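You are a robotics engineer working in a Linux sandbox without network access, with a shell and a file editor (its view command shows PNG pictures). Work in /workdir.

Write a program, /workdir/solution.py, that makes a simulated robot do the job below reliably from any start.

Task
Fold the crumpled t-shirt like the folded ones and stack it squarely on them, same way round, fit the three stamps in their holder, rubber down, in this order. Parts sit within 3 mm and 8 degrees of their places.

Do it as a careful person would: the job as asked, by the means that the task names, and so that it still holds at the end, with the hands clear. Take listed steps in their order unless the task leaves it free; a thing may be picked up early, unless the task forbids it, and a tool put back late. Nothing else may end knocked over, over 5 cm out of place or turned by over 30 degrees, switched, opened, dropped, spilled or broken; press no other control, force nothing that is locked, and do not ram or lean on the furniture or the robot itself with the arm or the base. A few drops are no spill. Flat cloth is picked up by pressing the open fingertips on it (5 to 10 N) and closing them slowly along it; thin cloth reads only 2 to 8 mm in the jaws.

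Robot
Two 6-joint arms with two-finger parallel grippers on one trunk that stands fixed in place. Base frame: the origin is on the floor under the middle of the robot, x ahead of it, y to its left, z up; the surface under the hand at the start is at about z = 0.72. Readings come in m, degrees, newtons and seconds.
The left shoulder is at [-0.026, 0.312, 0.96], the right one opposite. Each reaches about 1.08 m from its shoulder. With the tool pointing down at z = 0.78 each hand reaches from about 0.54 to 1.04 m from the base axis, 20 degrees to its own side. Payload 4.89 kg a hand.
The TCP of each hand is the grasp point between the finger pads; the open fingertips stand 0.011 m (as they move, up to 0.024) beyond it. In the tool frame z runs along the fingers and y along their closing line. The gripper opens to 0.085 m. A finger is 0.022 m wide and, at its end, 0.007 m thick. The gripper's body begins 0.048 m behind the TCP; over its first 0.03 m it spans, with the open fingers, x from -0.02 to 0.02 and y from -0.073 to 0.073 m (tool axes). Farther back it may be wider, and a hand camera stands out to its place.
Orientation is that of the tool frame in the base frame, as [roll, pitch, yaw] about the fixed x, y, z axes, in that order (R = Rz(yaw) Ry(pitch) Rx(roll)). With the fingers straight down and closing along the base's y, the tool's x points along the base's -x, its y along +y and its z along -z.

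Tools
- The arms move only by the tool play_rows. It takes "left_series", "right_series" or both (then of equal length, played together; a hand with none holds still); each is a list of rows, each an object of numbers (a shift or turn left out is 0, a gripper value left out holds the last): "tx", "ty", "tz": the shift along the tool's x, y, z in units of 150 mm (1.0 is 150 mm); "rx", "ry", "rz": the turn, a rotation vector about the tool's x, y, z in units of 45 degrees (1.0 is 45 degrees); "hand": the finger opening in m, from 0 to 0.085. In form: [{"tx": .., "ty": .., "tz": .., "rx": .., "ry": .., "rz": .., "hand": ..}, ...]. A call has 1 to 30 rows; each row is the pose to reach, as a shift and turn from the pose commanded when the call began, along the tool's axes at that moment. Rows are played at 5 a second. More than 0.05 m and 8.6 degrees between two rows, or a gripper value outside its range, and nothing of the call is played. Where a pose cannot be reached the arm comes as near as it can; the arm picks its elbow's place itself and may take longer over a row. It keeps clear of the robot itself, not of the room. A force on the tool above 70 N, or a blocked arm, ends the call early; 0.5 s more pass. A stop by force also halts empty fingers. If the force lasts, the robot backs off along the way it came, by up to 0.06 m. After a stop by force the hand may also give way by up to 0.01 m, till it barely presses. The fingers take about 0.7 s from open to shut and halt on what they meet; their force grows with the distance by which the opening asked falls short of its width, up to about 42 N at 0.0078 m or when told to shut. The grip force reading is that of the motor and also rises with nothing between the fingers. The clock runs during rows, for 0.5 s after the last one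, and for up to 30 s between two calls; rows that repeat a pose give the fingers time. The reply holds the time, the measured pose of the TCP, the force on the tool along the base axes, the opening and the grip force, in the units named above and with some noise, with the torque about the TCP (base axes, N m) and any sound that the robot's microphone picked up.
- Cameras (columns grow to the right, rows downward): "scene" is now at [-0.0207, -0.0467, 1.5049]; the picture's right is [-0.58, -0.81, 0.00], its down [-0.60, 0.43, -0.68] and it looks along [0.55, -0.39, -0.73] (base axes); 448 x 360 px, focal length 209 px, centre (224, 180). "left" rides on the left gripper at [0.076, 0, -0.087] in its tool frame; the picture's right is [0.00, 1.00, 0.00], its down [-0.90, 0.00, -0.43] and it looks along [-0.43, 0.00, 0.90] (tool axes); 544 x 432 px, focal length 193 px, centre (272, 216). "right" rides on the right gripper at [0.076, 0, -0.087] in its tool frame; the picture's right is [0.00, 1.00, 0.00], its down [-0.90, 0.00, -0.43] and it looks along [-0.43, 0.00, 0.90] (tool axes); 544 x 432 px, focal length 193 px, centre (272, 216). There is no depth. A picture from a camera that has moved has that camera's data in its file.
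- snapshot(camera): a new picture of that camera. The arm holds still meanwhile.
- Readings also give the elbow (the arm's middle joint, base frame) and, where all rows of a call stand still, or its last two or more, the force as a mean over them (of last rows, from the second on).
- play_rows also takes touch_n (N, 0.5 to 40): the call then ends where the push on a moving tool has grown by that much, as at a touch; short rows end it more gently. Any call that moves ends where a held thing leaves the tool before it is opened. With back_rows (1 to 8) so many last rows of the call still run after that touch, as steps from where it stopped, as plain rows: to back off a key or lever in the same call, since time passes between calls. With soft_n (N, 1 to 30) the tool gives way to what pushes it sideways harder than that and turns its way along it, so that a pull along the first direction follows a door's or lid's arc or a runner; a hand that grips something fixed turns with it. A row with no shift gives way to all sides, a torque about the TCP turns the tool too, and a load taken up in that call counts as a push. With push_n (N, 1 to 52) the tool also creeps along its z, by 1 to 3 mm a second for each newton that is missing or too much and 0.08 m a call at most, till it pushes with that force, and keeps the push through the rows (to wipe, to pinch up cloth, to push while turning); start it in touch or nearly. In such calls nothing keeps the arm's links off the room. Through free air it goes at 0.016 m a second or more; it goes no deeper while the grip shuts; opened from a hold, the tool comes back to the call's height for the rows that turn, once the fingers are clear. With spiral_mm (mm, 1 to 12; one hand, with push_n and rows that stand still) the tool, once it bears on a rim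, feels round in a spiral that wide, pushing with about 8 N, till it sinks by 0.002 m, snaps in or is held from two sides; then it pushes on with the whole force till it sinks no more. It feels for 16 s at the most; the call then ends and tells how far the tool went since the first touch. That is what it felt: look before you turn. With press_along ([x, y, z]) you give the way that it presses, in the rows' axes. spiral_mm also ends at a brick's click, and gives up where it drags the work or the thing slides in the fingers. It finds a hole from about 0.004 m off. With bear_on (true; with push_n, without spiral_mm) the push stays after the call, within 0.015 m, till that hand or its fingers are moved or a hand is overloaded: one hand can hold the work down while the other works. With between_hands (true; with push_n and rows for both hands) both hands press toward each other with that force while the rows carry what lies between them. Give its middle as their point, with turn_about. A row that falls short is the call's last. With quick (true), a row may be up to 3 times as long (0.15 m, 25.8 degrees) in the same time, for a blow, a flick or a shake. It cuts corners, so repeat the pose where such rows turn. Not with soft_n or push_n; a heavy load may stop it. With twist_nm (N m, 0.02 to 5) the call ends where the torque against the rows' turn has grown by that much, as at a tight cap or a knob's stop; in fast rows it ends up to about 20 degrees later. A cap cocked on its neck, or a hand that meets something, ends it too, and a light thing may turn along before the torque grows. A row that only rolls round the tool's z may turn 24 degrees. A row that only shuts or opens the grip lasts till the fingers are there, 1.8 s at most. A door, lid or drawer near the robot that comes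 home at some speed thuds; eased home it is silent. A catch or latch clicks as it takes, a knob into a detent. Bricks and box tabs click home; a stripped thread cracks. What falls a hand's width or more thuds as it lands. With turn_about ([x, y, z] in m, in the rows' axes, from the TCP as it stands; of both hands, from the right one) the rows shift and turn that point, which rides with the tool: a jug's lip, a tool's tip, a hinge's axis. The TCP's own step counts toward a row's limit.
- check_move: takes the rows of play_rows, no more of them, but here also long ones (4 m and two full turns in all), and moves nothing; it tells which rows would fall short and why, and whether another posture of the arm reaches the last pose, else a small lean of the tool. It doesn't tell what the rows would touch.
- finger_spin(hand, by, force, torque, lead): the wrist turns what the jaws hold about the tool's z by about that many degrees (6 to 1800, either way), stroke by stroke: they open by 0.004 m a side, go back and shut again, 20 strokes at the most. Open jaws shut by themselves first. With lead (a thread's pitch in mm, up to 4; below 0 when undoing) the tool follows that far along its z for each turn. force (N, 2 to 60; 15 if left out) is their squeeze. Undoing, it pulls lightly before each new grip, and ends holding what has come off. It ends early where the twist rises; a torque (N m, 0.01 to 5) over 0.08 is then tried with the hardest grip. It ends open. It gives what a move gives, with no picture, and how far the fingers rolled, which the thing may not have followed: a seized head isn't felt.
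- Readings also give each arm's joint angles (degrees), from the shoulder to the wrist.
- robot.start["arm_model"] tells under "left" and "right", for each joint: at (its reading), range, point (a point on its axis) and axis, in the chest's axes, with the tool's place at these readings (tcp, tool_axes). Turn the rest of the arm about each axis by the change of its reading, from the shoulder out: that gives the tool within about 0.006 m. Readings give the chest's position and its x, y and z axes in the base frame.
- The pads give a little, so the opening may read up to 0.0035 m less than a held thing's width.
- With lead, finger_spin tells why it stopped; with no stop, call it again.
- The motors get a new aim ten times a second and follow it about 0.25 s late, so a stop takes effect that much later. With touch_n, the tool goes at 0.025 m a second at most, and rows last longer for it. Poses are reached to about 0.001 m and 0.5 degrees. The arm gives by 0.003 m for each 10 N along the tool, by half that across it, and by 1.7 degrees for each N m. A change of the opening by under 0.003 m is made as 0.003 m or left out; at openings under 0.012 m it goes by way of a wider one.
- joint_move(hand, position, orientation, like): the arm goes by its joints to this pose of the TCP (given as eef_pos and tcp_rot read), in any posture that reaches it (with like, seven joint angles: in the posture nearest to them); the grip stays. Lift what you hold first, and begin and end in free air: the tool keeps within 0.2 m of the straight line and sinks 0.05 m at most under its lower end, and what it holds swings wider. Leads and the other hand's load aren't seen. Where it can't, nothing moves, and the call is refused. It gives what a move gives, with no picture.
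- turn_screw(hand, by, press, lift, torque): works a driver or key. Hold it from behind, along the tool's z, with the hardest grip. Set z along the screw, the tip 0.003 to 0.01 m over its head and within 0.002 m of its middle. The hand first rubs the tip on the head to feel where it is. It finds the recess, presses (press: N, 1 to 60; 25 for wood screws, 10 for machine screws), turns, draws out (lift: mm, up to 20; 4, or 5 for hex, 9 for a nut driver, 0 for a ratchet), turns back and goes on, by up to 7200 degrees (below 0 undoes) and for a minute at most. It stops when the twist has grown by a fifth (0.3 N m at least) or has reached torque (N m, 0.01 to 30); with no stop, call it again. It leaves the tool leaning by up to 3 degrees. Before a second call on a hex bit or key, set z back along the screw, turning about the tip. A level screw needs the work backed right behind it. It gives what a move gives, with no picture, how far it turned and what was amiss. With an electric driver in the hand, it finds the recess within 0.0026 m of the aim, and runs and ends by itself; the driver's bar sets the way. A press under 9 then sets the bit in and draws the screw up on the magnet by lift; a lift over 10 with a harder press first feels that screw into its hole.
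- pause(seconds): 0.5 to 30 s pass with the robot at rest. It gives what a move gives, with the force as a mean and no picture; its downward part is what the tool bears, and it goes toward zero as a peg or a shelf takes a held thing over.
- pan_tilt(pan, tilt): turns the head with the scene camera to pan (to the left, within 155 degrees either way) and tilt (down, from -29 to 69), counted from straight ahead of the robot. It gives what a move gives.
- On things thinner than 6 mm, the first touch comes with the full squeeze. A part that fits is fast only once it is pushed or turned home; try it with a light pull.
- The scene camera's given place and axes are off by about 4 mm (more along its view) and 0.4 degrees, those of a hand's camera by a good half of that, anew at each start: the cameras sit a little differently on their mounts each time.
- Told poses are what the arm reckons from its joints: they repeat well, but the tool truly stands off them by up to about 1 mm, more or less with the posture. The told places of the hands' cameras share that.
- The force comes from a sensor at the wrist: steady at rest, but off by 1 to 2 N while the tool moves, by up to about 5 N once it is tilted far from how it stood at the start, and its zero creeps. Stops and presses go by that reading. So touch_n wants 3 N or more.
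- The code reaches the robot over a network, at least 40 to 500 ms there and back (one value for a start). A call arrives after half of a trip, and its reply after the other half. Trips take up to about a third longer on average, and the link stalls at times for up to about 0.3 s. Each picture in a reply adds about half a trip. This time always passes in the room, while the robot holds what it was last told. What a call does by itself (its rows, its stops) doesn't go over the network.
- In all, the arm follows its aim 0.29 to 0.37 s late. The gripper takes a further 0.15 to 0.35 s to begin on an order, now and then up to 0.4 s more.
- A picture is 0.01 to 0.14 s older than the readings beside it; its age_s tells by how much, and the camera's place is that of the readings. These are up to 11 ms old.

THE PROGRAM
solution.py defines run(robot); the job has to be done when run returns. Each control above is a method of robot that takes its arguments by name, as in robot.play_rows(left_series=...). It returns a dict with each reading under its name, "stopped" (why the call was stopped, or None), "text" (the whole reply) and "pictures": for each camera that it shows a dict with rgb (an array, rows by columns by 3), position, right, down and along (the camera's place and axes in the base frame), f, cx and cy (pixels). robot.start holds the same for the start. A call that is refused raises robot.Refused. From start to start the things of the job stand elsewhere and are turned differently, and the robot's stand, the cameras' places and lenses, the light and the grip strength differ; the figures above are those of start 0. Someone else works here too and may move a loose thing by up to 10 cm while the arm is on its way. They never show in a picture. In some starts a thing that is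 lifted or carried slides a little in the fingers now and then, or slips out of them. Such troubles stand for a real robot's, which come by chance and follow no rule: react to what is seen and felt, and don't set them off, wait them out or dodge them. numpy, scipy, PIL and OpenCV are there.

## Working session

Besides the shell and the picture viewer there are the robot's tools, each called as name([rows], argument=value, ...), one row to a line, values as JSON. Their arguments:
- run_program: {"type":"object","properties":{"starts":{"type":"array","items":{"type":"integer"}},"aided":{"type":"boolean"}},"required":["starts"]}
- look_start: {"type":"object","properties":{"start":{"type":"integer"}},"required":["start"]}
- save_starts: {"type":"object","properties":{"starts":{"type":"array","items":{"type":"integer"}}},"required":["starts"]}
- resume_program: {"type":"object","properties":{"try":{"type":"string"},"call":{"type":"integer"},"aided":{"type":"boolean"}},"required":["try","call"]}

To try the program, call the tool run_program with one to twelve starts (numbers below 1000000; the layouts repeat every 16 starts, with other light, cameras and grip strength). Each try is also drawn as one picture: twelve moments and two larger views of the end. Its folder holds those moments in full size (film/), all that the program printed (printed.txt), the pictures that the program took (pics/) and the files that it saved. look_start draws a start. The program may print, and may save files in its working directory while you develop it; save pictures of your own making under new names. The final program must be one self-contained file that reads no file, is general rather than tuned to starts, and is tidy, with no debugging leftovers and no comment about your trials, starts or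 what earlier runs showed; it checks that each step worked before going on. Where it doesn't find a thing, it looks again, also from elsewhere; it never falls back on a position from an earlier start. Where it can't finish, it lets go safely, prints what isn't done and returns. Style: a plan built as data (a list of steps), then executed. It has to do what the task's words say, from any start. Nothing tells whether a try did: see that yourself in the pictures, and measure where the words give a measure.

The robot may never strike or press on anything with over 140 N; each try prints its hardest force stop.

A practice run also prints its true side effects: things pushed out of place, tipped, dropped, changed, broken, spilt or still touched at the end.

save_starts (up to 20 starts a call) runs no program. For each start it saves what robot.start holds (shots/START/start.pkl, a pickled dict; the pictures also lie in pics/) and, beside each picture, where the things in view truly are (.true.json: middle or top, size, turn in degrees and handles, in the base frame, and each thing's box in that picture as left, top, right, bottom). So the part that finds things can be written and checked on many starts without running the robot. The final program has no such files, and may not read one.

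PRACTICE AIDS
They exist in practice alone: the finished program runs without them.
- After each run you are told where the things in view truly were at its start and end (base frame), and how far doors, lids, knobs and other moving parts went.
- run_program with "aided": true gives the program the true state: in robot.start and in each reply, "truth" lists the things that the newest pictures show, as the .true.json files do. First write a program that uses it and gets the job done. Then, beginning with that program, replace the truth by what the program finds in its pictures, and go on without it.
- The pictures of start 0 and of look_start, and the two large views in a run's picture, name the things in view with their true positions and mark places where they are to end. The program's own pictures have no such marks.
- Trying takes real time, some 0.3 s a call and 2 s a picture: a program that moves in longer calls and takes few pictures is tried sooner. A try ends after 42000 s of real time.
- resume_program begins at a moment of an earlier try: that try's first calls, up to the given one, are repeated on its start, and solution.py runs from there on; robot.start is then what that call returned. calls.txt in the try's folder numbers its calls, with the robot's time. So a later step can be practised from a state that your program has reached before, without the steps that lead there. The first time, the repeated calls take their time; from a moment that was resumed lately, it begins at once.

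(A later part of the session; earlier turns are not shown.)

```bash
cd /workdir && cat src/a_base.py src/b_see.py src/c_parts.py
```

```text
import contextlib
import itertools
from collections import Counter, namedtuple

import cv2
import numpy as np
from scipy import ndimage
from scipy.spatial import cKDTree
from scipy.spatial.transform import Rotation

HANDS = ("left", "right")
TABLE_Z = 0.72
OPEN = 0.085


class Setback(Exception):
    """An action did not work out; the scene has to be looked at anew."""


class Spoilt(Setback):
    """What earlier steps had achieved is lost."""


# ---------------------------------------------------------------- geometry

def vec(*numbers):
    return np.array(numbers, float)


def norm(v):
    return np.linalg.norm(v, axis=-1)


def unit(v):
    v = np.asarray(v, float)
    return v / np.maximum(norm(v), 1e-9)[..., None]


def dot(a, b):
    return np.einsum("...i,...i", a, b)[..., None]


def heading(degrees):
    angle = np.radians(degrees)
    return np.stack([np.cos(angle), np.sin(angle)], -1)


def level(degrees):
    return np.concatenate([heading(degrees), np.zeros(np.shape(degrees) + (1,))], -1)


def bearing(v):
    v = np.asarray(v)
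    return np.degrees(np.arctan2(v[..., 1], v[..., 0]))


def wrap(degrees, period=360.0):
    return (degrees + period / 2) % period - period / 2


def turned(points, degrees):
    points = np.asarray(points, float)
    c, s = np.cos(np.radians(degrees)), np.sin(np.radians(degrees))
    x, y = points[..., 0], points[..., 1]
    return np.stack([c * x - s * y, s * x + c * y], -1)


def placed(points, place):
    """Points of a flat thing's own frame in the base frame; place is (x, y, degrees)."""
    place = np.asarray(place, float)
    return turned(points, place[..., 2]) + place[..., :2]


def unplaced(points, place):
    return turned(np.asarray(points) - place[:2], -place[2])


def other(hand):
    return HANDS[hand == "left"]


# ---------------------------------------------------------------- the arms' build
# A pose is (x, y, z, yaw, lean x, lean y). At yaw 0 the fingers close along the base's y;
# the lean, in degrees, is the way in which they point off the vertical.

SIDE = {"left": 1.0, "right": -1.0}
ARM_FOOT = {hand: vec(0.06, 0.42 * SIDE[hand]) for hand in HANDS}
SHOULDER_Z, UPPER_ARM, FOREARM = 0.96, 0.425, 0.392
WRIST_ASIDE, WRIST_AHEAD, TOOL_LENGTH = 0.134, 0.1, 0.242
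STRETCH_LIMIT = 0.80
STRETCH_LEAST = 0.165
ROLL_LIMIT = 163.0
LINK_RADII = vec(0.02, 0.02, 0.037, 0.041, 0.045, 0.045, 0.09, 0.05, 0.097)
TRUNK = np.array([[(0.14, -0.55, 0.785), (0.14, 0.55, 0.785)], [(-0.086, 0, 0.8), (-0.086, 0, 1.5)]])
TRUNK_RADII = vec(0.035, 0.07)


def pose(xy, z, yaw=0.0, lean=(0.0, 0.0)):
    xy, lean = np.asarray(xy, float), np.asarray(lean, float)
    return np.stack(np.broadcast_arrays(xy[..., 0], xy[..., 1], z, yaw, lean[..., 0], lean[..., 1]), -1)


def raised(p, by):
    return p + vec(0, 0, by, 0, 0, 0)


def tool_axes(p):
    tilt = Rotation.from_rotvec([p[5], -p[4], 0], degrees=True)
    return (tilt * Rotation.from_euler("z", p[3], degrees=True)).as_matrix() @ np.diag([-1.0, 1.0, -1.0])


def pointing(p):
    tilt = np.radians(norm(p[..., 4:]))[..., None]
    return np.concatenate([unit(p[..., 4:]) * np.sin(tilt), -np.cos(tilt)], -1)


def fingertip(gap):
    """How far the fingertips stand beyond the TCP at this opening."""
    return 0.011 + 0.94 * (np.sqrt(0.05715 ** 2 - (gap / 2 - 0.005) ** 2) - 0.0431)


Posture = namedtuple("Posture", "stretch swing joints")


def posture(hand, p):
    """How far the arm is stretched and swung at poses p, and its joints from the TCP to the elbow."""
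    along = pointing(p)
    wrist = p[..., :3] - TOOL_LENGTH * along
    out = wrist[..., :2] - ARM_FOOT[hand]
    swing = bearing(out) + SIDE[hand] * np.degrees(np.arcsin(WRIST_ASIDE / np.maximum(norm(out), WRIST_ASIDE)))
    aside = level(swing - 90 * SIDE[hand])
    knuckle = wrist - WRIST_AHEAD * SIDE[hand] * unit(np.cross(aside, along))
    forearm_end = knuckle - WRIST_ASIDE * aside
    shoulder = np.append(ARM_FOOT[hand], SHOULDER_Z)
    stretch = norm(forearm_end - shoulder)
    line = unit(forearm_end - shoulder)
    ahead = np.minimum((stretch ** 2 + UPPER_ARM ** 2 - FOREARM ** 2) / (2 * stretch), UPPER_ARM)[..., None]
    elbow = shoulder + ahead * line + np.sqrt(UPPER_ARM ** 2 - ahead ** 2) * SIDE[hand] * np.cross(aside, line)
    return Posture(stretch, swing, np.stack([p[..., :3], wrist, knuckle, forearm_end, elbow], -2))


def within_reach(hand, p):
    """The poses p, leaning outwards as far as it takes to reach them."""
    p = np.array(p, float)
    outwards, most = unit(p[..., :2] - ARM_FOOT[hand]), np.interp(p[..., 2], (0.85, 1.05), (55, 80))
    for _ in range(24):
        short = (posture(hand, p).stretch > STRETCH_LIMIT - 0.01) & (np.sum(p[..., 4:] * outwards, -1) < most)
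        if not np.any(short):
            break
        p[..., 4:] += 5.0 * outwards * short[..., None]
    return p


def roll(hand, p):
    """The last joint's turn from the middle of its range."""
    return p[..., 3] - posture(hand, p).swing


def arm_links(hand, p):
    """The ends of capsules that cover the arm, from the jaws and the camera to the shoulder."""
    _, swing, joints = posture(hand, p)
    tcp, wrist, knuckle, forearm_end, elbow = np.moveaxis(joints, -2, 0)
    along, aside, back = pointing(p), level(swing - 90 * SIDE[hand]), level(p[..., 3] + 180)
    back = unit(back - along * dot(back, along))
    jaws, lens, across = tcp - 0.03 * along, tcp - 0.1 * along, 0.05 * np.cross(along, back)
    shoulder = np.broadcast_to(np.append(ARM_FOOT[hand], SHOULDER_Z), tcp.shape)
    ends = [(jaws - across, jaws + across), (lens, lens + 0.075 * back), (tcp - 0.09 * along, wrist - 0.04 * along),
            (wrist, knuckle), (knuckle, forearm_end), (forearm_end, elbow), (elbow, elbow + 0.16 * aside),
            (elbow + 0.144 * aside, shoulder + 0.144 * aside), (shoulder + 0.135 * aside, shoulder)]
    return np.stack([np.stack(pair, -2) for pair in ends], -3)


def capsules_apart(first, first_radii, second, second_radii):
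    """The least gap between two sets of capsules."""
    (a, a_end), (b, b_end) = np.moveaxis(first[..., None, :, :], -2, 0), np.moveaxis(second[..., None, :, :, :], -2, 0)
    u, v, w = a_end - a, b_end - b, a - b
    uu, vv, uv, uw, vw = dot(u, u), dot(v, v), dot(u, v), dot(u, w), dot(v, w)
    s = np.clip((uv * vw - vv * uw) / (uu * vv - uv ** 2 + 1e-12), 0, 1)
    t = np.clip((uv * s + vw) / vv, 0, 1)
    s = np.clip((uv * t - uw) / uu, 0, 1)
    return (norm(w + s * u - t * v) - first_radii[:, None] - second_radii).min((-1, -2))


def arms_apart(left, right):
    return capsules_apart(arm_links("left", left), LINK_RADII, arm_links("right", right), LINK_RADII) - 0.01


def clear_of_itself(links):
    """The gap of an arm to the trunk, and of its hand to its own upper arm."""
    trunk = capsules_apart(links[..., :7, :, :], LINK_RADII[:7], TRUNK, TRUNK_RADII)
    own = capsules_apart(links[..., :3, :, :], LINK_RADII[:3], links[..., 7:, :, :], LINK_RADII[7:])
    return np.minimum(trunk, own) - 0.008


# ---------------------------------------------------------------- moving

ROW_TIME = 0.2
FAST, BRISK, GENTLE = 0.55, 0.35, 0.2

Leg = namedtuple("Leg", "poses speed gaps", defaults=(FAST, {}))


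def grip_leg(hands, gap):
    return Leg({}, gaps={hand: gap for hand in hands})


class Arms:
    """Plays legs of motion, given as poses in the base frame, and keeps the newest readings."""

    def __init__(self, robot):
        self.robot = robot
        self.readings = robot.start

    def call(self, control, **arguments):
        try:
            reply = getattr(self.robot, control)(**arguments)
        except self.robot.Refused as refusal:
            raise Setback(f"{control} was refused: {refusal}") from refusal
        if "left_eef_pos" in reply:
            self.readings = reply
        return reply

    def snapshot(self, camera):
        return self.call("snapshot", camera=camera)["pictures"][camera]

    def gap(self, hand):
        return self.readings[hand + "_finger_gap"]

    def force(self, hand):
        return vec(*self.readings[hand + "_contact_force"])

    def pose(self, hand):
        position = self.readings[hand + "_eef_pos"]
        axes = Rotation.from_euler("xyz", self.readings[hand + "_tcp_rot"], degrees=True).as_matrix()
        lean = unit(axes[:2, 2]) * np.degrees(np.arctan2(norm(axes[:2, 2]), -axes[2, 2]))
        upright = Rotation.from_rotvec([-lean[1], lean[0], 0], degrees=True).as_matrix() @ axes
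        p = pose(position[:2], position[2], bearing(-upright[:2, 0]), lean)
        p[3] += wrap(roll(hand, p)) - roll(hand, p)
        return p

    def aim(self, hand):
        """The pose that the hand is told to hold: where it is, plus what the arm gives under a push."""
        push = self.force(hand)[2]
        return raised(self.pose(hand), -0.0003 * push if push > 3 else 0.0)

    def rows(self, legs, quick):
        """The legs as rows for each hand; motion eases in and out wherever the hands rest."""
        hands = [hand for hand in HANDS if any(hand in leg.poses or hand in leg.gaps for leg in legs)]
        first = np.array([self.aim(hand) for hand in hands])
        here, stations = first, []
        for moving, group in itertools.groupby(legs, lambda leg: bool(leg.poses)):
            group = list(group)
            if not moving:
                stations += [(here, leg.gaps) for leg in group]
                continue
            knots, times = [here], [0.0]
            for leg in group:
                here = np.array([leg.poses.get(hand, p) for hand, p in zip(hands, here)])
                change = here - knots[-1]
                turn = (abs(change[:, 3]) + norm(change[:, 4:])).max() / (110.0 if quick else 40.0)
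                times.append(times[-1] + max(norm(change[:, :3]).max() / leg.speed, turn, 1e-3))
                knots.append(here)
            paces = np.ones(int(np.ceil(times[-1] / ROW_TIME + 1.1)))
            paces[0], paces[-1] = 0.55, 0.35
            for time in np.cumsum(paces) / paces.sum() * times[-1]:
                i = min(np.searchsorted(times, time), len(group)) - 1
                share = (time - times[i]) / (times[i + 1] - times[i])
                gaps = {hand: gap for leg in group[:i + 1] for hand, gap in leg.gaps.items()}
                stations.append((knots[i] + share * (knots[i + 1] - knots[i]), gaps))
        series = {}
        for k, hand in enumerate(hands):
            axes = tool_axes(first[k])
            series[hand + "_series"] = []
            for poses, gaps in stations:
                shift = axes.T @ (poses[k, :3] - first[k, :3]) / 0.15
                turn = Rotation.from_matrix(axes.T @ tool_axes(poses[k])).as_rotvec(degrees=True) / 45
                row = dict(zip(("tx", "ty", "tz", "rx", "ry", "rz"), np.round([*shift, *turn], 6).tolist()))
                if hand in gaps:
                    row["hand"] = float(gaps[hand])
                series[hand + "_series"].append(row)
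        return series

    def play(self, *legs, **options):
        """Plays the legs in one call where they fit into one, and returns the last reply."""
        series = self.rows(legs, quick=not options)
        count = len(next(iter(series.values())))
        if count > 30:
            if len(legs) == 1:
                halfway = {hand: (self.pose(hand) + p) / 2 for hand, p in legs[0].poses.items()}
                legs = (legs[0]._replace(poses=halfway), legs[0])
            reply = self.play(*legs[:len(legs) // 2], **options)
            return reply if cut_short(reply) else self.play(*legs[len(legs) // 2:], **options)
        if not options and any(long_rows(rows) for rows in series.values()):
            options = {"quick": True}
        return self.call("play_rows", **series, **options)


def long_rows(rows):
    steps = np.diff([[0.0] * 6] + [list(row.values())[:6] for row in rows], axis=0)
    return norm(steps[:, :3]).max() * 0.15 > 0.049 or norm(steps[:, 3:]).max() * 45 > 8.4


def cut_short(reply):
    return bool(reply["stopped"]) or "out of reach" in reply["text"]


# ---------------------------------------------------------------- seeing

class Grid:
    """A square-celled map of the table's plane: rows run along x, columns along y."""

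    def __init__(self, low, high, cell):
        self.low, self.cell = np.asarray(low, float), cell
        axes = [np.arange(a, b, cell) for a, b in zip(low, high)]
        self.points = np.stack(np.meshgrid(*axes, indexing="ij"), -1)

    def read(self, values, points, outside=0.0):
        index = np.moveaxis((np.asarray(points) - self.low) / self.cell, -1, 0)
        found = ndimage.map_coordinates(np.asarray(values, np.float32), index.reshape(2, -1), order=1, cval=outside)
        return found.reshape(index.shape[1:])

    def depth(self, mask):
        """Distance to the mask's border: positive inside, negative outside."""
        inside, outside = (cv2.distanceTransform(m.astype(np.uint8), cv2.DIST_L2, 5) for m in (mask, ~mask))
        return (np.minimum(inside, 1e4) - np.minimum(outside, 1e4) + np.where(mask, -0.5, 0.5)) * self.cell

    def grown(self, mask, by):
        return self.depth(mask) > -by

    def opened(self, mask, by):
        return mask & self.grown(self.depth(mask) > by, by + self.cell)

    def closed(self, mask, by):
        return ~self.opened(~mask, by)

    def ring(self, mask, inner, outer):
        return abs(self.depth(mask) + (inner + outer) / 2) < (outer - inner) / 2

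    def area(self, mask):
        return mask.sum() * self.cell ** 2

    def outline(self, mask, spacing=0.004):
        contours, _ = cv2.findContours(mask.astype(np.uint8), cv2.RETR_EXTERNAL, cv2.CHAIN_APPROX_NONE)
        ring = max(contours, key=cv2.contourArea)[:, 0, ::-1] * self.cell + self.low
        points, normals = resampled(ndimage.gaussian_filter1d(ring, 1.0, axis=0, mode="wrap"), spacing)
        return points + normals * self.cell / 2, normals


def resampled(ring, spacing):
    """Evenly spaced points round a closed line, anticlockwise, and their outward normals."""
    following = np.roll(ring, -1, axis=0)
    if np.sum(ring[:, 0] * following[:, 1] - ring[:, 1] * following[:, 0]) < 0:
        ring = ring[::-1]
    ring = np.vstack([ring, ring[:1]])
    run = np.append(0, np.cumsum(norm(np.diff(ring, axis=0))))
    at = np.linspace(0, run[-1], max(8, int(run[-1] / spacing)), endpoint=False)
    points = np.stack([np.interp(at, run, ring[:, k]) for k in (0, 1)], -1)
    return points, turned(unit(np.roll(points, -1, axis=0) - np.roll(points, 1, axis=0)), -90)


def project(picture, xy, z):
    offset = np.concatenate([xy, np.broadcast_to(z, xy.shape[:-1])[..., None]], -1) - picture["position"]
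    depth = np.maximum(offset @ picture["along"], 1e-4)
    return (picture["cx"] - 0.5 + picture["f"] * (offset @ picture["right"]) / depth,
            picture["cy"] - 0.5 + picture["f"] * (offset @ picture["down"]) / depth)


class View:
    """A picture laid on one level, as if seen from straight above. A hand's gap masks its fingers."""

    def __init__(self, picture, grid, z, gap=None):
        self.picture, self.grid, self.z = picture, grid, z
        self.u, self.v = u, v = project(picture, grid.points, z)
        rows, columns = picture["rgb"].shape[:2]
        self.seen = (u > 1) & (v > 1) & (u < columns - 2) & (v < rows - 2)
        if gap is not None:
            aside, below = abs(u - picture["cx"]) / picture["f"], (v - picture["cy"]) / picture["f"]
            finger = 4.0 * gap - 0.05
            self.seen &= ~((below > 0.05) & (aside > finger) & (aside < finger + 0.37))
            self.seen &= ~((below > 0.31) & (aside > finger)) & (below < 0.62)
        self.rgb = self.laid(cv2.GaussianBlur(np.asarray(picture["rgb"], np.float32), (0, 0), 0.6))
        red, green, blue = np.moveaxis(np.log(self.rgb + 4), -1, 0)
        self.light, self.red_blue, self.red_green, self.green_blue = green, red - blue, red - green, green - blue

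    def laid(self, image):
        return cv2.remap(image, self.u.astype(np.float32), self.v.astype(np.float32), cv2.INTER_LINEAR)

    def blue(self):
        return self.seen & (self.red_blue < -0.17) & (self.green_blue < 0.07)

    def red(self):
        return self.seen & (self.red_green > 0.45) & (self.green_blue < 0.35)

    def green(self):
        return self.seen & (self.red_green < -0.08) & (self.green_blue > 0.16)

    def yellow(self):
        return self.seen & (self.green_blue - 1.5 * self.red_green > 0.3) & (self.red_green > -0.05)

    def orange(self):
        glaring = (self.rgb[..., 0] > 250) & (self.red_green > 0.25) & (self.red_blue > 0.65)
        return self.seen & (glaring | (self.red_green > 0.3) & (self.green_blue > 0.42) & (self.red_blue > 0.88))

    def wooden(self):
        return self.seen & (self.red_blue > 0.47)

    def plain(self):
        """Wide, even stretches that are neither cloth, nor floor, nor the robot's dark base."""
        shades = cv2.GaussianBlur(np.log(np.asarray(self.picture["rgb"], np.float32) + 10), (0, 0), 1.5)
        shades = np.dstack([shades[..., 1], 1.5 * (shades[..., 0] - shades[..., 2])])
        slope = np.sqrt(np.sum(np.square(np.gradient(shades, axis=(0, 1))), (0, 3)))
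        even = self.seen & (self.laid(slope) < 0.015) & ~self.blue() & ~self.wooden()
        even &= self.light > np.percentile(np.append(self.light[self.seen], 0), 90) - 0.85
        return joined(blobs(self.grid, self.grid.opened(even, 0.012), 0.03), self.grid)


def blobs(grid, mask, least_area=0.0):
    """The mask's connected parts, the largest first."""
    labels, _ = ndimage.label(mask)
    areas = np.bincount(labels.ravel())[1:] * grid.cell ** 2
    return [labels == i + 1 for i in np.argsort(-areas) if areas[i] >= least_area]


def joined(pieces, grid):
    return sum(pieces, np.zeros(grid.points.shape[:2], bool))


def box_round(points):
    """The place of the smallest rectangle round the points, with its x along the short side."""
    middle, size, angle = cv2.minAreaRect(np.float32(points * 1000))
    return vec(*np.divide(middle, 1000), angle + 90 * (size[0] > size[1]))


# ---------------------------------------------------------------- the stamps and their holder
# The holder's own x runs across it. A stamp's own x lies the same way when it sits in its pocket.

def rectangle(length, width):
    return resampled(np.array([(1, 1), (-1, 1), (-1, -1), (1, -1)]) * (length / 2, width / 2), 0.002)


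def circle(width):
    return resampled(heading(np.arange(0, 360, 5)) * width / 2, 0.002)


Stamp = namedtuple("Stamp", "name mark shape widths symmetry pocket")
STAMPS = (Stamp("square", View.red, rectangle(0.044, 0.044), {0: 0.044, 90: 0.044}, 90, vec(0, 0.075)),
          Stamp("round", View.yellow, circle(0.048), dict.fromkeys(range(0, 180, 15), 0.048), 15, vec(0, -0.005)),
          Stamp("oblong", View.green, rectangle(0.056, 0.03), {0: 0.03, 90: 0.056}, 180, vec(0, -0.08)))
STAMP_HEIGHT = 0.032
HOLDER_SIZE = vec(0.0755, 0.2235)
RIM_Z, POCKET_Z = 0.733, 0.7255


def aligned(shape, grid, mask, place, reaches=(0.015, 0.01, 0.006, 0.004, 0.003, 0.002, 0.002)):
    """The shape moved onto the mask's outline: its place, its scale and the share of it that fits."""
    own, own_normals = shape
    outline, outline_normals = grid.outline(mask, 0.001)
    tree = cKDTree(np.hstack([outline, 0.004 * outline_normals]))
    place, scale = np.array(place, float), 1.0
    for reach in reaches:
        arms, normals = turned(own * scale, place[2]), turned(own_normals, place[2])
        distance, index = tree.query(np.hstack([place[:2] + arms, 0.004 * normals]))
        weights = np.maximum(1 - (distance / reach) ** 2, 0)
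        misses = np.sum((outline[index] - place[:2] - arms) * normals, -1)
        slopes = np.column_stack([normals, np.sum(turned(arms, 90) * normals, -1), np.sum(arms * normals, -1)])
        weighted = slopes.T * weights
        step = np.linalg.solve(weighted @ slopes + np.diag([0.1, 0.1, 1e-3, 2e-3]), weighted @ misses)
        place += vec(*step[:2], np.degrees(step[2]))
        scale *= 1 + step[3]
    return place, scale, np.mean(distance < 0.002)


def holder_in(view, near):
    """The holder's place, either way round."""
    grid = view.grid
    pieces = blobs(grid, grid.opened(view.orange(), 0.002), 0.002)
    if pieces:
        core = min(pieces, key=lambda piece: norm(grid.points[piece] - near).min())
        table = np.median(view.red_blue[grid.ring(core, 0.015, 0.04) & view.seen])
        tinted = view.seen & (view.red_blue > 0.6 * table + 0.4 * np.median(view.red_blue[core]))
        mask = max(blobs(grid, grid.opened(tinted, 0.002)), key=lambda piece: (piece & core).sum())
        guesses = [box_round(grid.points[part]) for part in (mask, core)]
        place, scale, share = max((aligned(rectangle(*HOLDER_SIZE), grid, mask, guess) for guess in guesses),
                                  key=lambda fit: fit[2])
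        if share > 0.6 and abs(scale - 1) < 0.05:
            return place
    raise Setback("the holder is not in view")


def pockets_matched(view, place):
    """The holder's place, turned the way round in which the pockets' rims lie on edges in the picture."""
    shades = cv2.GaussianBlur(view.light, (0, 0), 2.0)
    edges = np.hypot(*np.gradient(shades))
    rims = np.vstack([stamp.shape[0] + 0.001 * stamp.shape[1] + stamp.pocket for stamp in STAMPS])
    return max((place, place + (0, 0, 180)), key=lambda way: np.sqrt(view.grid.read(edges, placed(rims, way))).mean())


def marks_in(view, stamp):
    """The places where the stamp's mark shows on wood."""
    grid, wood = view.grid, view.wooden() & ~view.red() & ~view.orange()
    marks = blobs(grid, grid.opened(stamp.mark(view), 0.001), 0.00004)[:20]
    return [grid.points[mark].mean(0) for mark in marks
            if grid.area(mark) < 0.0012 and wood[grid.ring(mark, 0.003, 0.007)].mean() > 0.6]


def mark_near(view, stamp, near, within):
    for mark in marks_in(view, stamp):
        if norm(mark - near) < within:
            return mark
    raise Setback(f"the {stamp.name} stamp is not where it was seen")


def stamp_in(view, stamp, near):
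    """The stamp's place, from the outline of its top."""
    grid, middle = view.grid, mark_near(view, stamp, near, 0.04)
    distance, mark = norm(grid.points - middle), stamp.mark(view)
    wood = (distance < 0.019) & ~grid.grown(mark, 0.002) & view.wooden()
    top = view.seen & (view.red_blue > np.median(view.red_blue[wood]) - 0.22)
    top &= view.red_green < np.median(view.red_green[wood]) + 0.13
    top = ndimage.binary_fill_holes(top | grid.grown(mark & (distance < 0.018), 0.001) | (distance < 0.01))
    top = min(blobs(grid, grid.opened(top & (distance < 0.042), 0.003)), key=lambda piece: distance[piece].min())
    fits = [aligned(stamp.shape, grid, top, (*middle, angle)) for angle in range(0, stamp.symmetry, 30)]
    place, scale, share = max(fits, key=lambda fit: fit[2])
    if share < 0.5 or abs(scale - 1) > 0.12:
        raise Setback(f"the {stamp.name} stamp's outline is unclear")
    return place
```

```bash
cd /workdir && cat src/c_shirt.py src/d_room.py src/e_ways.py
```

```text
# ---------------------------------------------------------------- the shirt
# The shirt's own frame: the origin is the top of the collar, and x points from the hem to the collar.

SHIRT_LENGTH, SHIRT_AREA = 0.425, 0.138
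PACKET_LENGTH, PACKET_WIDTH = 0.215, 0.184
PRINT_X = -0.144
NECKLINE = [(-0.012, 0.0), (-0.009, 0.025), (0.0, 0.048), (-0.012, 0.056)]
OPEN_SIDE = NECKLINE + [(-0.046, 0.133), (-0.105, 0.238), (-0.196, 0.197), (-0.18, 0.155), (-SHIRT_LENGTH, 0.148)]
FOLDED_SIDE = NECKLINE + [(-0.028, PACKET_WIDTH / 2), (-SHIRT_LENGTH, 0.085)]
SLANTED_SIDE = FOLDED_SIDE[:-1] + OPEN_SIDE[-1:]
PACKET_SIDE = FOLDED_SIDE[:-1] + [(-PACKET_LENGTH, 0.088)]


def pattern(left, right, keep=lambda x, y: x < 1):
    """Points and normals of the outline with these two sides, or of the part of it that is kept."""
    points, normals = resampled(np.vstack([left, np.multiply(right[:0:-1], (1, -1))]), 0.008)
    return points[keep(*points.T)], normals[keep(*points.T)]


def sleeveless(x, y):
    return (x < -0.22) | (abs(y) < 0.115)


FLAT = pattern(OPEN_SIDE, OPEN_SIDE)
HEM = pattern(OPEN_SIDE, OPEN_SIDE, lambda x, y: x < -0.32)
SHOULDERS = pattern(OPEN_SIDE, OPEN_SIDE, lambda x, y: (x > -0.07) & (abs(y) < 0.16))
CUFF = pattern(OPEN_SIDE, OPEN_SIDE, lambda x, y: (y > 0.165) & (0.91 * y - 0.41 * x > 0.228))
BODY = pattern(OPEN_SIDE, OPEN_SIDE, sleeveless)
HALF_OPEN = pattern(FOLDED_SIDE, OPEN_SIDE, sleeveless)
STRIP = pattern(FOLDED_SIDE, FOLDED_SIDE)
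STAGES = {1: (BODY, pattern(SLANTED_SIDE, OPEN_SIDE, sleeveless), HALF_OPEN),
          -1: (HALF_OPEN, pattern(FOLDED_SIDE, SLANTED_SIDE), STRIP)}
PACKET = pattern(PACKET_SIDE, PACKET_SIDE)

Print = namedtuple("Print", "middle collarwards")


def rigid_fit(own, found, weights):
    a, b = (np.average(points, axis=0, weights=weights) for points in (own, found))
    moments = ((own - a) * weights[:, None]).T @ (found - b)
    angle = np.degrees(np.arctan2(moments[0, 1] - moments[1, 0], np.trace(moments)))
    return vec(*(b - turned(a, angle)), angle)


def nearness(a, b):
    return np.exp(-norm(a[:, None] - b[None]) ** 2 / (2 * 0.08 ** 2))


class Fit:
    """A pattern laid on the cloth's outline, and bent a little to follow it."""

    def __init__(self, cloth, shape, place):
        tree = cKDTree(np.hstack([cloth.outline, 0.02 * cloth.normals]))
        self.place, self.own = np.array(place, float), shape[0]
        self.pull = np.zeros_like(self.own)
        kernel = nearness(self.own, self.own)
        for reach, bend in [(0.035, False)] * 3 + [(0.022, False)] * 4 + [(0.025, True)] * 4 + [(0.017, True)] * 3:
            normals = turned(shape[1], self.place[2])
            distance, index = tree.query(np.hstack([self.at(self.own), 0.02 * normals]))
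            weights = np.maximum(1 - (distance / reach) ** 2, 0) + 1e-6
            if bend:
                misses = cloth.outline[index] - placed(self.own, self.place)
                self.pull = np.linalg.solve(kernel + np.diag(0.7 / weights), misses)
            else:
                self.place = rigid_fit(self.own, cloth.outline[index], weights)
        self.share = np.mean(np.clip(2 - distance / 0.007, 0, 1))

    def at(self, own):
        own = np.asarray(own, float)
        return placed(own, self.place) + (nearness(own.reshape(-1, 2), self.own) @ self.pull).reshape(own.shape)


class Cloth:
    """The largest piece of blue cloth in a view, with its print."""

    def __init__(self, view, ignore=False):
        self.view, self.grid = view, view.grid
        grid = self.grid
        pieces = blobs(grid, grid.opened(view.blue() & ~np.asarray(ignore), 0.003), 0.008)
        if not pieces:
            raise Setback("the shirt is not in view")
        self.print, printed = self.find_print(pieces[0])
        self.mask = ndimage.binary_fill_holes(blobs(grid, pieces[0] | printed)[0])
        self.points, self.area = grid.points[self.mask], grid.area(self.mask)
        self.middle = self.points.mean(0)
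        self.outline, self.normals = grid.outline(self.mask)
        self.whole = grid.area(grid.grown(self.mask, 0.005) & ~view.seen) < 0.0002

    def find_print(self, blue):
        """The print (heart, flower and leaf in a row), if its heart shows, and the cells that it covers."""
        grid, view = self.grid, self.view
        marks = ndimage.binary_fill_holes(grid.closed(blue, 0.06)) & ~blue & view.seen
        hearts = blobs(grid, marks & view.red(), 0.0003)
        if not hearts:
            return None, np.zeros_like(blue)
        heart = grid.points[hearts[0]].mean(0)
        marks &= norm(grid.points - heart) < 0.125
        marks &= grid.grown(grid.opened(marks, 0.004), 0.006)
        beside = marks & ~grid.grown(hearts[0], 0.005) & (view.green() | (norm(grid.points - heart) < 0.08))
        if grid.area(beside) < 0.0002:
            return None, marks
        across = unit(grid.points[beside].mean(0) - heart)
        return Print(heart + 0.049 * across, turned(across, 90)), marks

    def find(self, shape, angles=range(-180, 180, 5)):
        """The best fit of a pattern anywhere on the outline."""
        own, own_angles = shape[0], bearing(shape[1])
        centre, cell = own.mean(0), 0.008
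        low, guesses = self.middle - 0.5, []
        for angle in angles:
            i, j = np.nonzero(abs(wrap(bearing(self.normals)[:, None] - own_angles - angle)) < 15)
            spots = self.outline[i] - turned(own[j] - centre, angle)
            hits = np.zeros((126, 126, len(own)), bool)
            hits[(*np.clip((spots - low) / cell, 0, 125).astype(int).T, j)] = True
            votes = ndimage.maximum_filter(hits, (2, 2, 1)).sum(-1)
            peak = np.unravel_index(votes.argmax(), votes.shape)
            guesses.append((votes.max(), vec(*(low + cell * np.array(peak) - turned(centre, angle)), angle)))
        guesses.sort(key=lambda guess: -guess[0])
        return max((Fit(self, shape, place) for _, place in guesses[:12]), key=lambda fit: fit.share)

    def packet(self):
        """The fit of the folded shirt's outline, print up, or None."""
        if self.print:
            origin = self.print.middle - PRINT_X * self.print.collarwards
            return Fit(self, PACKET, (*origin, bearing(self.print.collarwards)))

    def tips(self):
        """The points of the outline that stand out from the cloth's bulk, the farthest out first."""
        depth = self.grid.depth(self.mask)
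        out = -self.grid.read(self.grid.depth(depth > 0.6 * depth.max()), self.outline)
        peaks = np.flatnonzero(out == ndimage.maximum_filter1d(out, 15, mode="wrap"))
        return self.outline[peaks[np.argsort(-out[peaks])]]

    def ends(self):
        """The two ends of a drawn-out shirt; where the print shows, those on the collar's side, the heart's first."""
        spans = norm(self.outline[:, None] - self.outline)
        ends = self.outline[list(np.unravel_index(spans.argmax(), spans.shape))]
        ends = ends[np.argsort(-ends[:, 1])]
        aside = turned(unit(ends[0] - ends[1]), 90)
        if self.print and abs(aside @ self.print.collarwards) > 0.5:
            aside *= np.sign(aside @ self.print.collarwards)
            ends = self.outline[[np.argmax(self.outline @ (turned(aside, way) + 0.6 * aside)) for way in (90, -90)]]
        return ends

    def slack_edge(self):
        """The narrow tip of a shirt pulled into a triangle, and the direction of the straight edge that leaves it."""
        tip, far = sorted(self.ends(), key=lambda end: np.sum(norm(self.points - end) < 0.12))
        i = norm(self.outline - tip).argmin()
        edges = [self.outline[(i + way * np.arange(12, 56)) % len(self.outline)] for way in (1, -1)]
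        edge = min(edges, key=lambda points: unit(points[-1] - points[0]) @ unit(far - tip))
        along = unit(edge[-1] - edge[0])
        straight = np.ptp(edge @ turned(along, 90)) < 0.016
        return (tip, along) if straight and 0.15 < along @ unit(far - tip) < 0.88 else None

    def edge(self, near, inwards, within=0.03):
        """Where the cloth begins on the line through near."""
        line = near + np.arange(-within, within, 0.001)[:, None] * inwards
        on = self.grid.read(self.mask, line) > 0.5
        return line[np.argmax(on)] if on.any() and not on[0] else near

    def nearest(self, point):
        return self.outline[norm(self.outline - point).argmin()]

    def inwards(self, point):
        return unit(self.points[norm(self.points - point) < 0.045].mean(0) - point)


# ---------------------------------------------------------------- the room

ROOM_GRID = Grid((0.1, -1.3), (1.3, 1.3), 0.008)
TALL_Z = 1.0
PILE_Z = 0.762


def hull(mask):
    filled = np.zeros(mask.shape, np.uint8)
    if mask.any():
        cv2.fillConvexPoly(filled, cv2.convexHull(np.int32(np.argwhere(mask)[:, ::-1])), 1)
    return filled > 0


class Room:
    """Where the tables are clear, where tall things stand and where shirts and the holder may lie."""

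    def __init__(self, views):
        self.grid = grid = ROOM_GRID
        plain, seen = [view.plain() for view in views], sum(view.seen for view in views)

        def agreed(colour):
            return sum(colour(view) for view in views) >= np.maximum(1, 0.55 * seen)

        self.table = grid.opened(grid.grown(sum(plain) >= np.clip(seen, 1, 2), 0.021), 0.04)
        self.shirts = self.on_table(grid.closed(agreed(View.blue), 0.02), 0.01)
        self.holders = self.on_table(grid.closed(agreed(View.orange), 0.01), 0.004)
        shirts, holders = joined(self.shirts, grid), joined(self.holders, grid)
        bare = [mask & self.table | view.blue() & grid.grown(shirts, 0.05) for view, mask in zip(views, plain)]
        tall = self.tall(views, bare) & ~grid.grown(shirts | holders, 0.075)
        self.tall_distance = -grid.depth(joined(blobs(grid, tall, 0.007), grid))
        self.litter = agreed(View.wooden) & ~grid.grown(shirts, 0.01)
        self.clear_depth, self.chance = None, np.random.default_rng(0)

    def on_table(self, mask, least_area):
        pieces = [ndimage.binary_fill_holes(piece) for piece in blobs(self.grid, mask, least_area)]
        return [piece for piece in pieces if self.table[self.grid.ring(piece, 0.03, 0.12)].mean() > 0.15]

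    def tall(self, views, bare):
        """Places behind clear table over which no camera sees through to bare table."""
        grid, solid = self.grid, np.zeros_like(self.table)
        for z in np.arange(0.86, TALL_Z, 0.02):
            through = np.zeros_like(solid)
            for view, mask in zip(views, bare):
                eye = vec(*view.picture["position"])
                behind = eye[:2] + (grid.points - eye[:2]) * (eye[2] - TABLE_Z) / (eye[2] - z)
                through |= grid.read(grid.grown(mask, 0.015), behind) > 0.5
            solid |= ~through
        nearer = [grid.points - unit(grid.points) * step for step in np.arange(0.05, 0.4, 0.05)]
        return grid.opened(solid & ~self.table & (grid.read(self.table, nearer).max(0) > 0.5), 0.012)

    def settle(self, pile, heap):
        """Counts the table under the crumpled shirt as clear, but not that round the pile and small things."""
        grid = self.grid
        under_heap = grid.grown(heap, 0.07) & hull(self.table & grid.grown(heap, 0.2))
        self.clear_depth = grid.depth((self.table | under_heap) & ~grid.grown(pile | self.litter, 0.015))

    def middle(self, piece):
        return self.grid.points[piece].mean(0)

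    def clearance(self, points):
        return self.grid.read(self.clear_depth, points, -1.0)

    def places(self, shape, count):
        """Places at which a flat shape lies on clear table, and its margin at each."""
        spots = self.grid.points[::2, ::2][self.clear_depth[::2, ::2] > 0.08]
        spots = spots[np.max([norm(spots - foot) for foot in ARM_FOOT.values()], 0) < 1.0]
        if not len(spots):
            raise Setback("no clear table is within reach")
        angles, middle = np.arange(-180, 180, 10.0), (np.min(shape, 0) + np.max(shape, 0)) / 2
        origins = spots[:, None] - turned(middle, angles)
        places = np.dstack([origins, np.broadcast_to(angles, origins.shape[:2])]).reshape(-1, 3)
        rings = np.vstack([resampled(middle + (shape - middle) * size, 0.045)[0] for size in (0.7, 0.35)])
        margins = self.clearance(placed(np.vstack([resampled(shape, 0.04)[0], rings]), places[:, None])).min(-1)
        scatter = self.chance.uniform(0, 0.03, len(places))
        best = fitting(margins)
        best = best[np.argsort(-np.minimum(margins, 0.03)[best] - scatter[best])[:count]]
        return places[best], margins[best]


def fitting(margins, count=None):
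    """The indices of the widest margins; negative ones count only if there are hardly any others."""
    order = np.argsort(-margins)[:count]
    return order[margins[order] > min(0.0, margins.max() - 0.01)]


# ---------------------------------------------------------------- finding room for the arms
# A track is a row of poses of the closed fingertips, and begins where they take hold. Choices of
# tracks come as an array (choice, track, pose, 6). A way gives each track a hand and its TCP poses.
# A margin is the distance by which something keeps within its limits.

PARKED = {hand: pose((0.02, 0.77 * SIDE[hand]), 1.2, 60 * SIDE[hand]) for hand in HANDS}
DODGES = np.vstack([lean * heading(np.arange(0, 360, 90)) for lean in (16, 32)])
PINCH_LEAN = 12
AMPLE, ENOUGH, BARELY = 0.06, -0.003, -0.008
BETWEEN = 4

Way = namedtuple("Way", "poses margin")


def tracks_at(tracks, places):
    """Tracks given in a thing's own frame, for each of its places."""
    tracks, places = np.asarray(tracks), np.reshape(places, (-1, 1, 1, 3))
    return pose(placed(tracks[..., :2], places), tracks[..., 2], tracks[..., 3] + places[..., 2],
                turned(tracks[..., 4:], places[..., 2]))


def chained(*parts):
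    """Tracks put together from their parts; a part with one choice goes with all choices of the others."""
    parts = [np.array(part, ndmin=4) for part in parts]
    count = max(len(part) for part in parts)
    return np.concatenate([np.broadcast_to(part, (count, *part.shape[1:])) for part in parts], 2)


def soft_least(*margins):
    margins = np.clip(np.broadcast_arrays(*margins, AMPLE), -1, 1)
    return -0.012 * np.log(np.exp(-margins / 0.012).sum(0))


def filled(hand, poses, pivots=None):
    """The poses with others in between, on arcs round the pivots or else round the arm's foot."""
    facing = 0.0 if pivots is None else 90 * SIDE[hand]
    pivots = np.broadcast_to(ARM_FOOT[hand] if pivots is None else pivots, poses[:, :2].shape)
    out = poses[:, :2] - pivots
    columns = [*pivots.T, norm(out), wrap(bearing(out) - facing) + facing, *poses[:, 2:].T]
    steps = np.arange((len(poses) - 1) * BETWEEN + 1) / BETWEEN
    x, y, radius, angle, *rest = (np.interp(steps, np.arange(len(poses)), column) for column in columns)
    return np.column_stack([np.stack([x, y], -1) + radius[:, None] * heading(angle), *rest])


def arm_margin(room, hand, p):
    """The arm's margin to its limits, to the trunk and to tall things."""
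    stretch, links = posture(hand, p).stretch, arm_links(hand, p)
    margins = [STRETCH_LIMIT + 0.01 - stretch, stretch - STRETCH_LEAST, 0.002 * (ROLL_LIMIT - abs(roll(hand, p))),
               clear_of_itself(links)]
    if room:
        spots = np.moveaxis(np.linspace(links[..., :7, 0, :], links[..., :7, 1, :], 7), 0, -3)
        beside = np.maximum(room.grid.read(room.tall_distance, spots[..., :2], 1.0), 0)
        gaps = np.hypot(beside, np.maximum(spots[..., 2] - TALL_Z, 0)) - LINK_RADII[:7]
        margins.append(gaps.min((-1, -2)) - 0.012)
    return np.min(margins, 0)


def both_margin(room, poses):
    poses = {**PARKED, **poses}
    apart = arms_apart(poses["left"], poses["right"])
    return np.minimum(apart, np.minimum(*(arm_margin(room, hand, poses[hand]) for hand in HANDS)))


def margin_along(room, poses):
    """The least margin on the straight steps through these rows of poses."""
    return both_margin(room, {hand: np.linspace(p[:-1], p[1:], 5) for hand, p in poses.items()}).min()


def closing_way(p):
    """The way in which the outer finger closes at a pinch; the fingers lean a little that way."""
    line = heading(p[..., 3] + 90)
    return line * np.sign(np.round(dot(line, p[..., 4:]), 3))


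def with_approach(poses):
    """The poses of a track, after that from which its pinch begins."""
    first = poses[..., :1, :]
    return np.concatenate([first + pose(-0.02 * closing_way(first), 0.02), poses], -2)


def hand_poses(room, hand, tracks, role, flip, dodge, pinch_too=vec(0)):
    """One hand's TCP poses for one track of each choice, and their margins; a dodge is added to its lean."""
    tips = tracks[:, role]
    poses = tips.copy()
    if dodge is not None:
        sideways = heading(tips[:, 0, 3])
        poses[:, 0, 4:] += sideways * np.clip(0.7 * dot(sideways, dodge), -PINCH_LEAN, PINCH_LEAN) * pinch_too[:, None]
        poses[:, 1:, 4:] += dodge
    for _ in range(2):
        poses[..., :3] = tips[..., :3] - fingertip(0) * pointing(poses)
        if dodge is not None:
            poses[:, 1:] = within_reach(hand, poses[:, 1:])
    poses[..., 3] += flip
    if tracks.shape[1] == 2:
        across = wrap(bearing(SIDE[hand] * (tips - tracks[:, 1 - role])) - 90)
        poses[..., 3] = np.unwrap(poses[..., 3] - across, period=360) + across
        poses[..., 3] -= 360 * np.round(roll(hand, poses).mean(-1, keepdims=True) / 360)
    else:
        poses[..., 3] -= 360 * np.round(roll(hand, poses) / 360)
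    awkward = 0.0004 * norm(poses[..., 4:] - tips[..., 4:]).max(-1) + 0.00003 * abs(roll(hand, poses)).max(-1)
    awkward += 0.0001 * abs(np.diff(poses[..., 3])).sum(-1)
    return poses, np.minimum(arm_margin(room, hand, with_approach(poses)).min(-1), AMPLE - awkward)


def dodging_poses(room, hand, tracks, role, flip, wanted):
    """The same, with the hand leaning out of the way where room is tight; at the pinch it leans sideways only."""
    poses, margins = hand_poses(room, hand, tracks, role, flip, vec(0, 0))
    tight = np.flatnonzero((-0.08 < margins) & (margins < wanted))
    at_pinch = arm_margin(room, hand, with_approach(poses[tight, :1])).min(-1) < wanted - 0.005
    outwards = tracks[tight, role, -1, :2] - tracks[tight, role - 1, -1, :2]
    for dodge in DODGES if len(tight) else ():
        leaning, gains = hand_poses(room, hand, tracks[tight], role, flip, dodge, at_pinch)
        if tracks.shape[1] == 2:
            gains = np.minimum(gains, norm(outwards) - 0.11 - 0.0042 * unit(outwards) @ dodge)
        better = gains > margins[tight] + 0.005
        poses[tight[better]], margins[tight[better]] = leaning[better], np.minimum(gains[better], wanted + 0.004)
    return poses, margins


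def ways_for(room, tracks, wanted, may_lean=True):
    """All choices of tracks, for each way of sharing them out to the hands and of turning these."""
    for order in itertools.permutations(HANDS, tracks.shape[1]):
        variants = [[dodging_poses(room, hand, tracks, role, flip, wanted) if may_lean else
                     hand_poses(room, hand, tracks, role, flip, None) for flip in (0, 180)]
                    for role, hand in enumerate(order)]
        for chosen in itertools.product(*variants):
            poses, margins = dict(zip(order, (p for p, _ in chosen))), [margin for _, margin in chosen]
            hopeful, apart = np.min(margins, 0) > -0.04, np.full(len(tracks), -0.2)
            both = {**PARKED, **{hand: p[hopeful] for hand, p in poses.items()}}
            apart[hopeful] = arms_apart(both["left"], both["right"]).min(-1)
            yield Way(poses, soft_least(*margins, apart))


def margins_of(room, tracks):
    """The best margin that each choice of tracks has."""
    return np.max([way.margin for way in ways_for(room, tracks, 0.022)], 0)


def best_way(room, tracks, merits=AMPLE, may_lean=True):
    """The best way through one of the choices, filled in; merits are other margins of the choices."""
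    ways = list(ways_for(room, np.asarray(tracks), 0.01, may_lean))
    scores = soft_least([way.margin for way in ways], merits)
    best = (-np.inf, None)
    for index in np.argsort(-scores, axis=None)[:25]:
        variant, choice = np.unravel_index(index, scores.shape)
        poses = {hand: p[choice] for hand, p in ways[variant].poses.items()}
        pivots = sum(poses.values())[:, :2] / 2 if len(poses) == 2 else None
        poses = {hand: filled(hand, p, pivots) for hand, p in poses.items()}
        if may_lean:
            poses = {hand: np.vstack([p[:1], within_reach(hand, p[1:])]) for hand, p in poses.items()}
        margin = margin_along(room, {hand: with_approach(p) for hand, p in poses.items()})
        best = max(best, (min(margin, scores[variant, choice]), Way(poses, margin)), key=lambda pair: pair[0])
    return best[1]


def above(hand, p, height, slant):
    """The pose p taken up to this height, on a slant towards the arm's foot."""
    rise = max(0, height - p[2])
    return within_reach(hand, p + pose(slant * rise * unit(ARM_FOOT[hand] - p[:2]), rise))


def route(room, here, goals, leeway):
    """Rows of poses for both hands through free air: the plainest route that has room."""
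    wanted, best = min(leeway, both_margin(room, here), both_margin(room, goals)) - 0.004, (-np.inf, None)
    for plainest in range(3):
        for height, slant in ((0.93, 0), (1.07, 0), (0.93, 3), (1.25, 0)) if room else ((1.2, 0),):
            up, over = ({hand: above(hand, p, height, slant) for hand, p in ends.items()} for ends in (here, goals))
            detours = ([[]],
                       [[{**up, hand: over[hand]}] for hand in HANDS],
                       [[{**up, hand: PARKED[hand]}, {**over, hand: PARKED[hand]}] for hand in HANDS] + [[PARKED]])
            for detour in detours[plainest]:
                stations = [here, up, *detour, over, goals]
                poses = {hand: filled(hand, np.array([station[hand] for station in stations])) for hand in HANDS}
                poses = {hand: np.vstack([within_reach(hand, p[:-1]), p[-1:]]) for hand, p in poses.items()}
                margin = margin_along(room, poses)
                if margin > wanted:
                    return poses
                best = max(best, (margin, poses), key=lambda pair: pair[0])
    return best[1]


def legs_of(poses, speed, first=0, last=-1, gaps={}):
    """The legs through filled poses, from one of the original poses to a later one."""
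    stations = range(0, len(next(iter(poses.values()))), BETWEEN)
    return [Leg({hand: p[i + 1] for hand, p in poses.items()}, speed, gaps) for i in range(stations[first], stations[last])]
```

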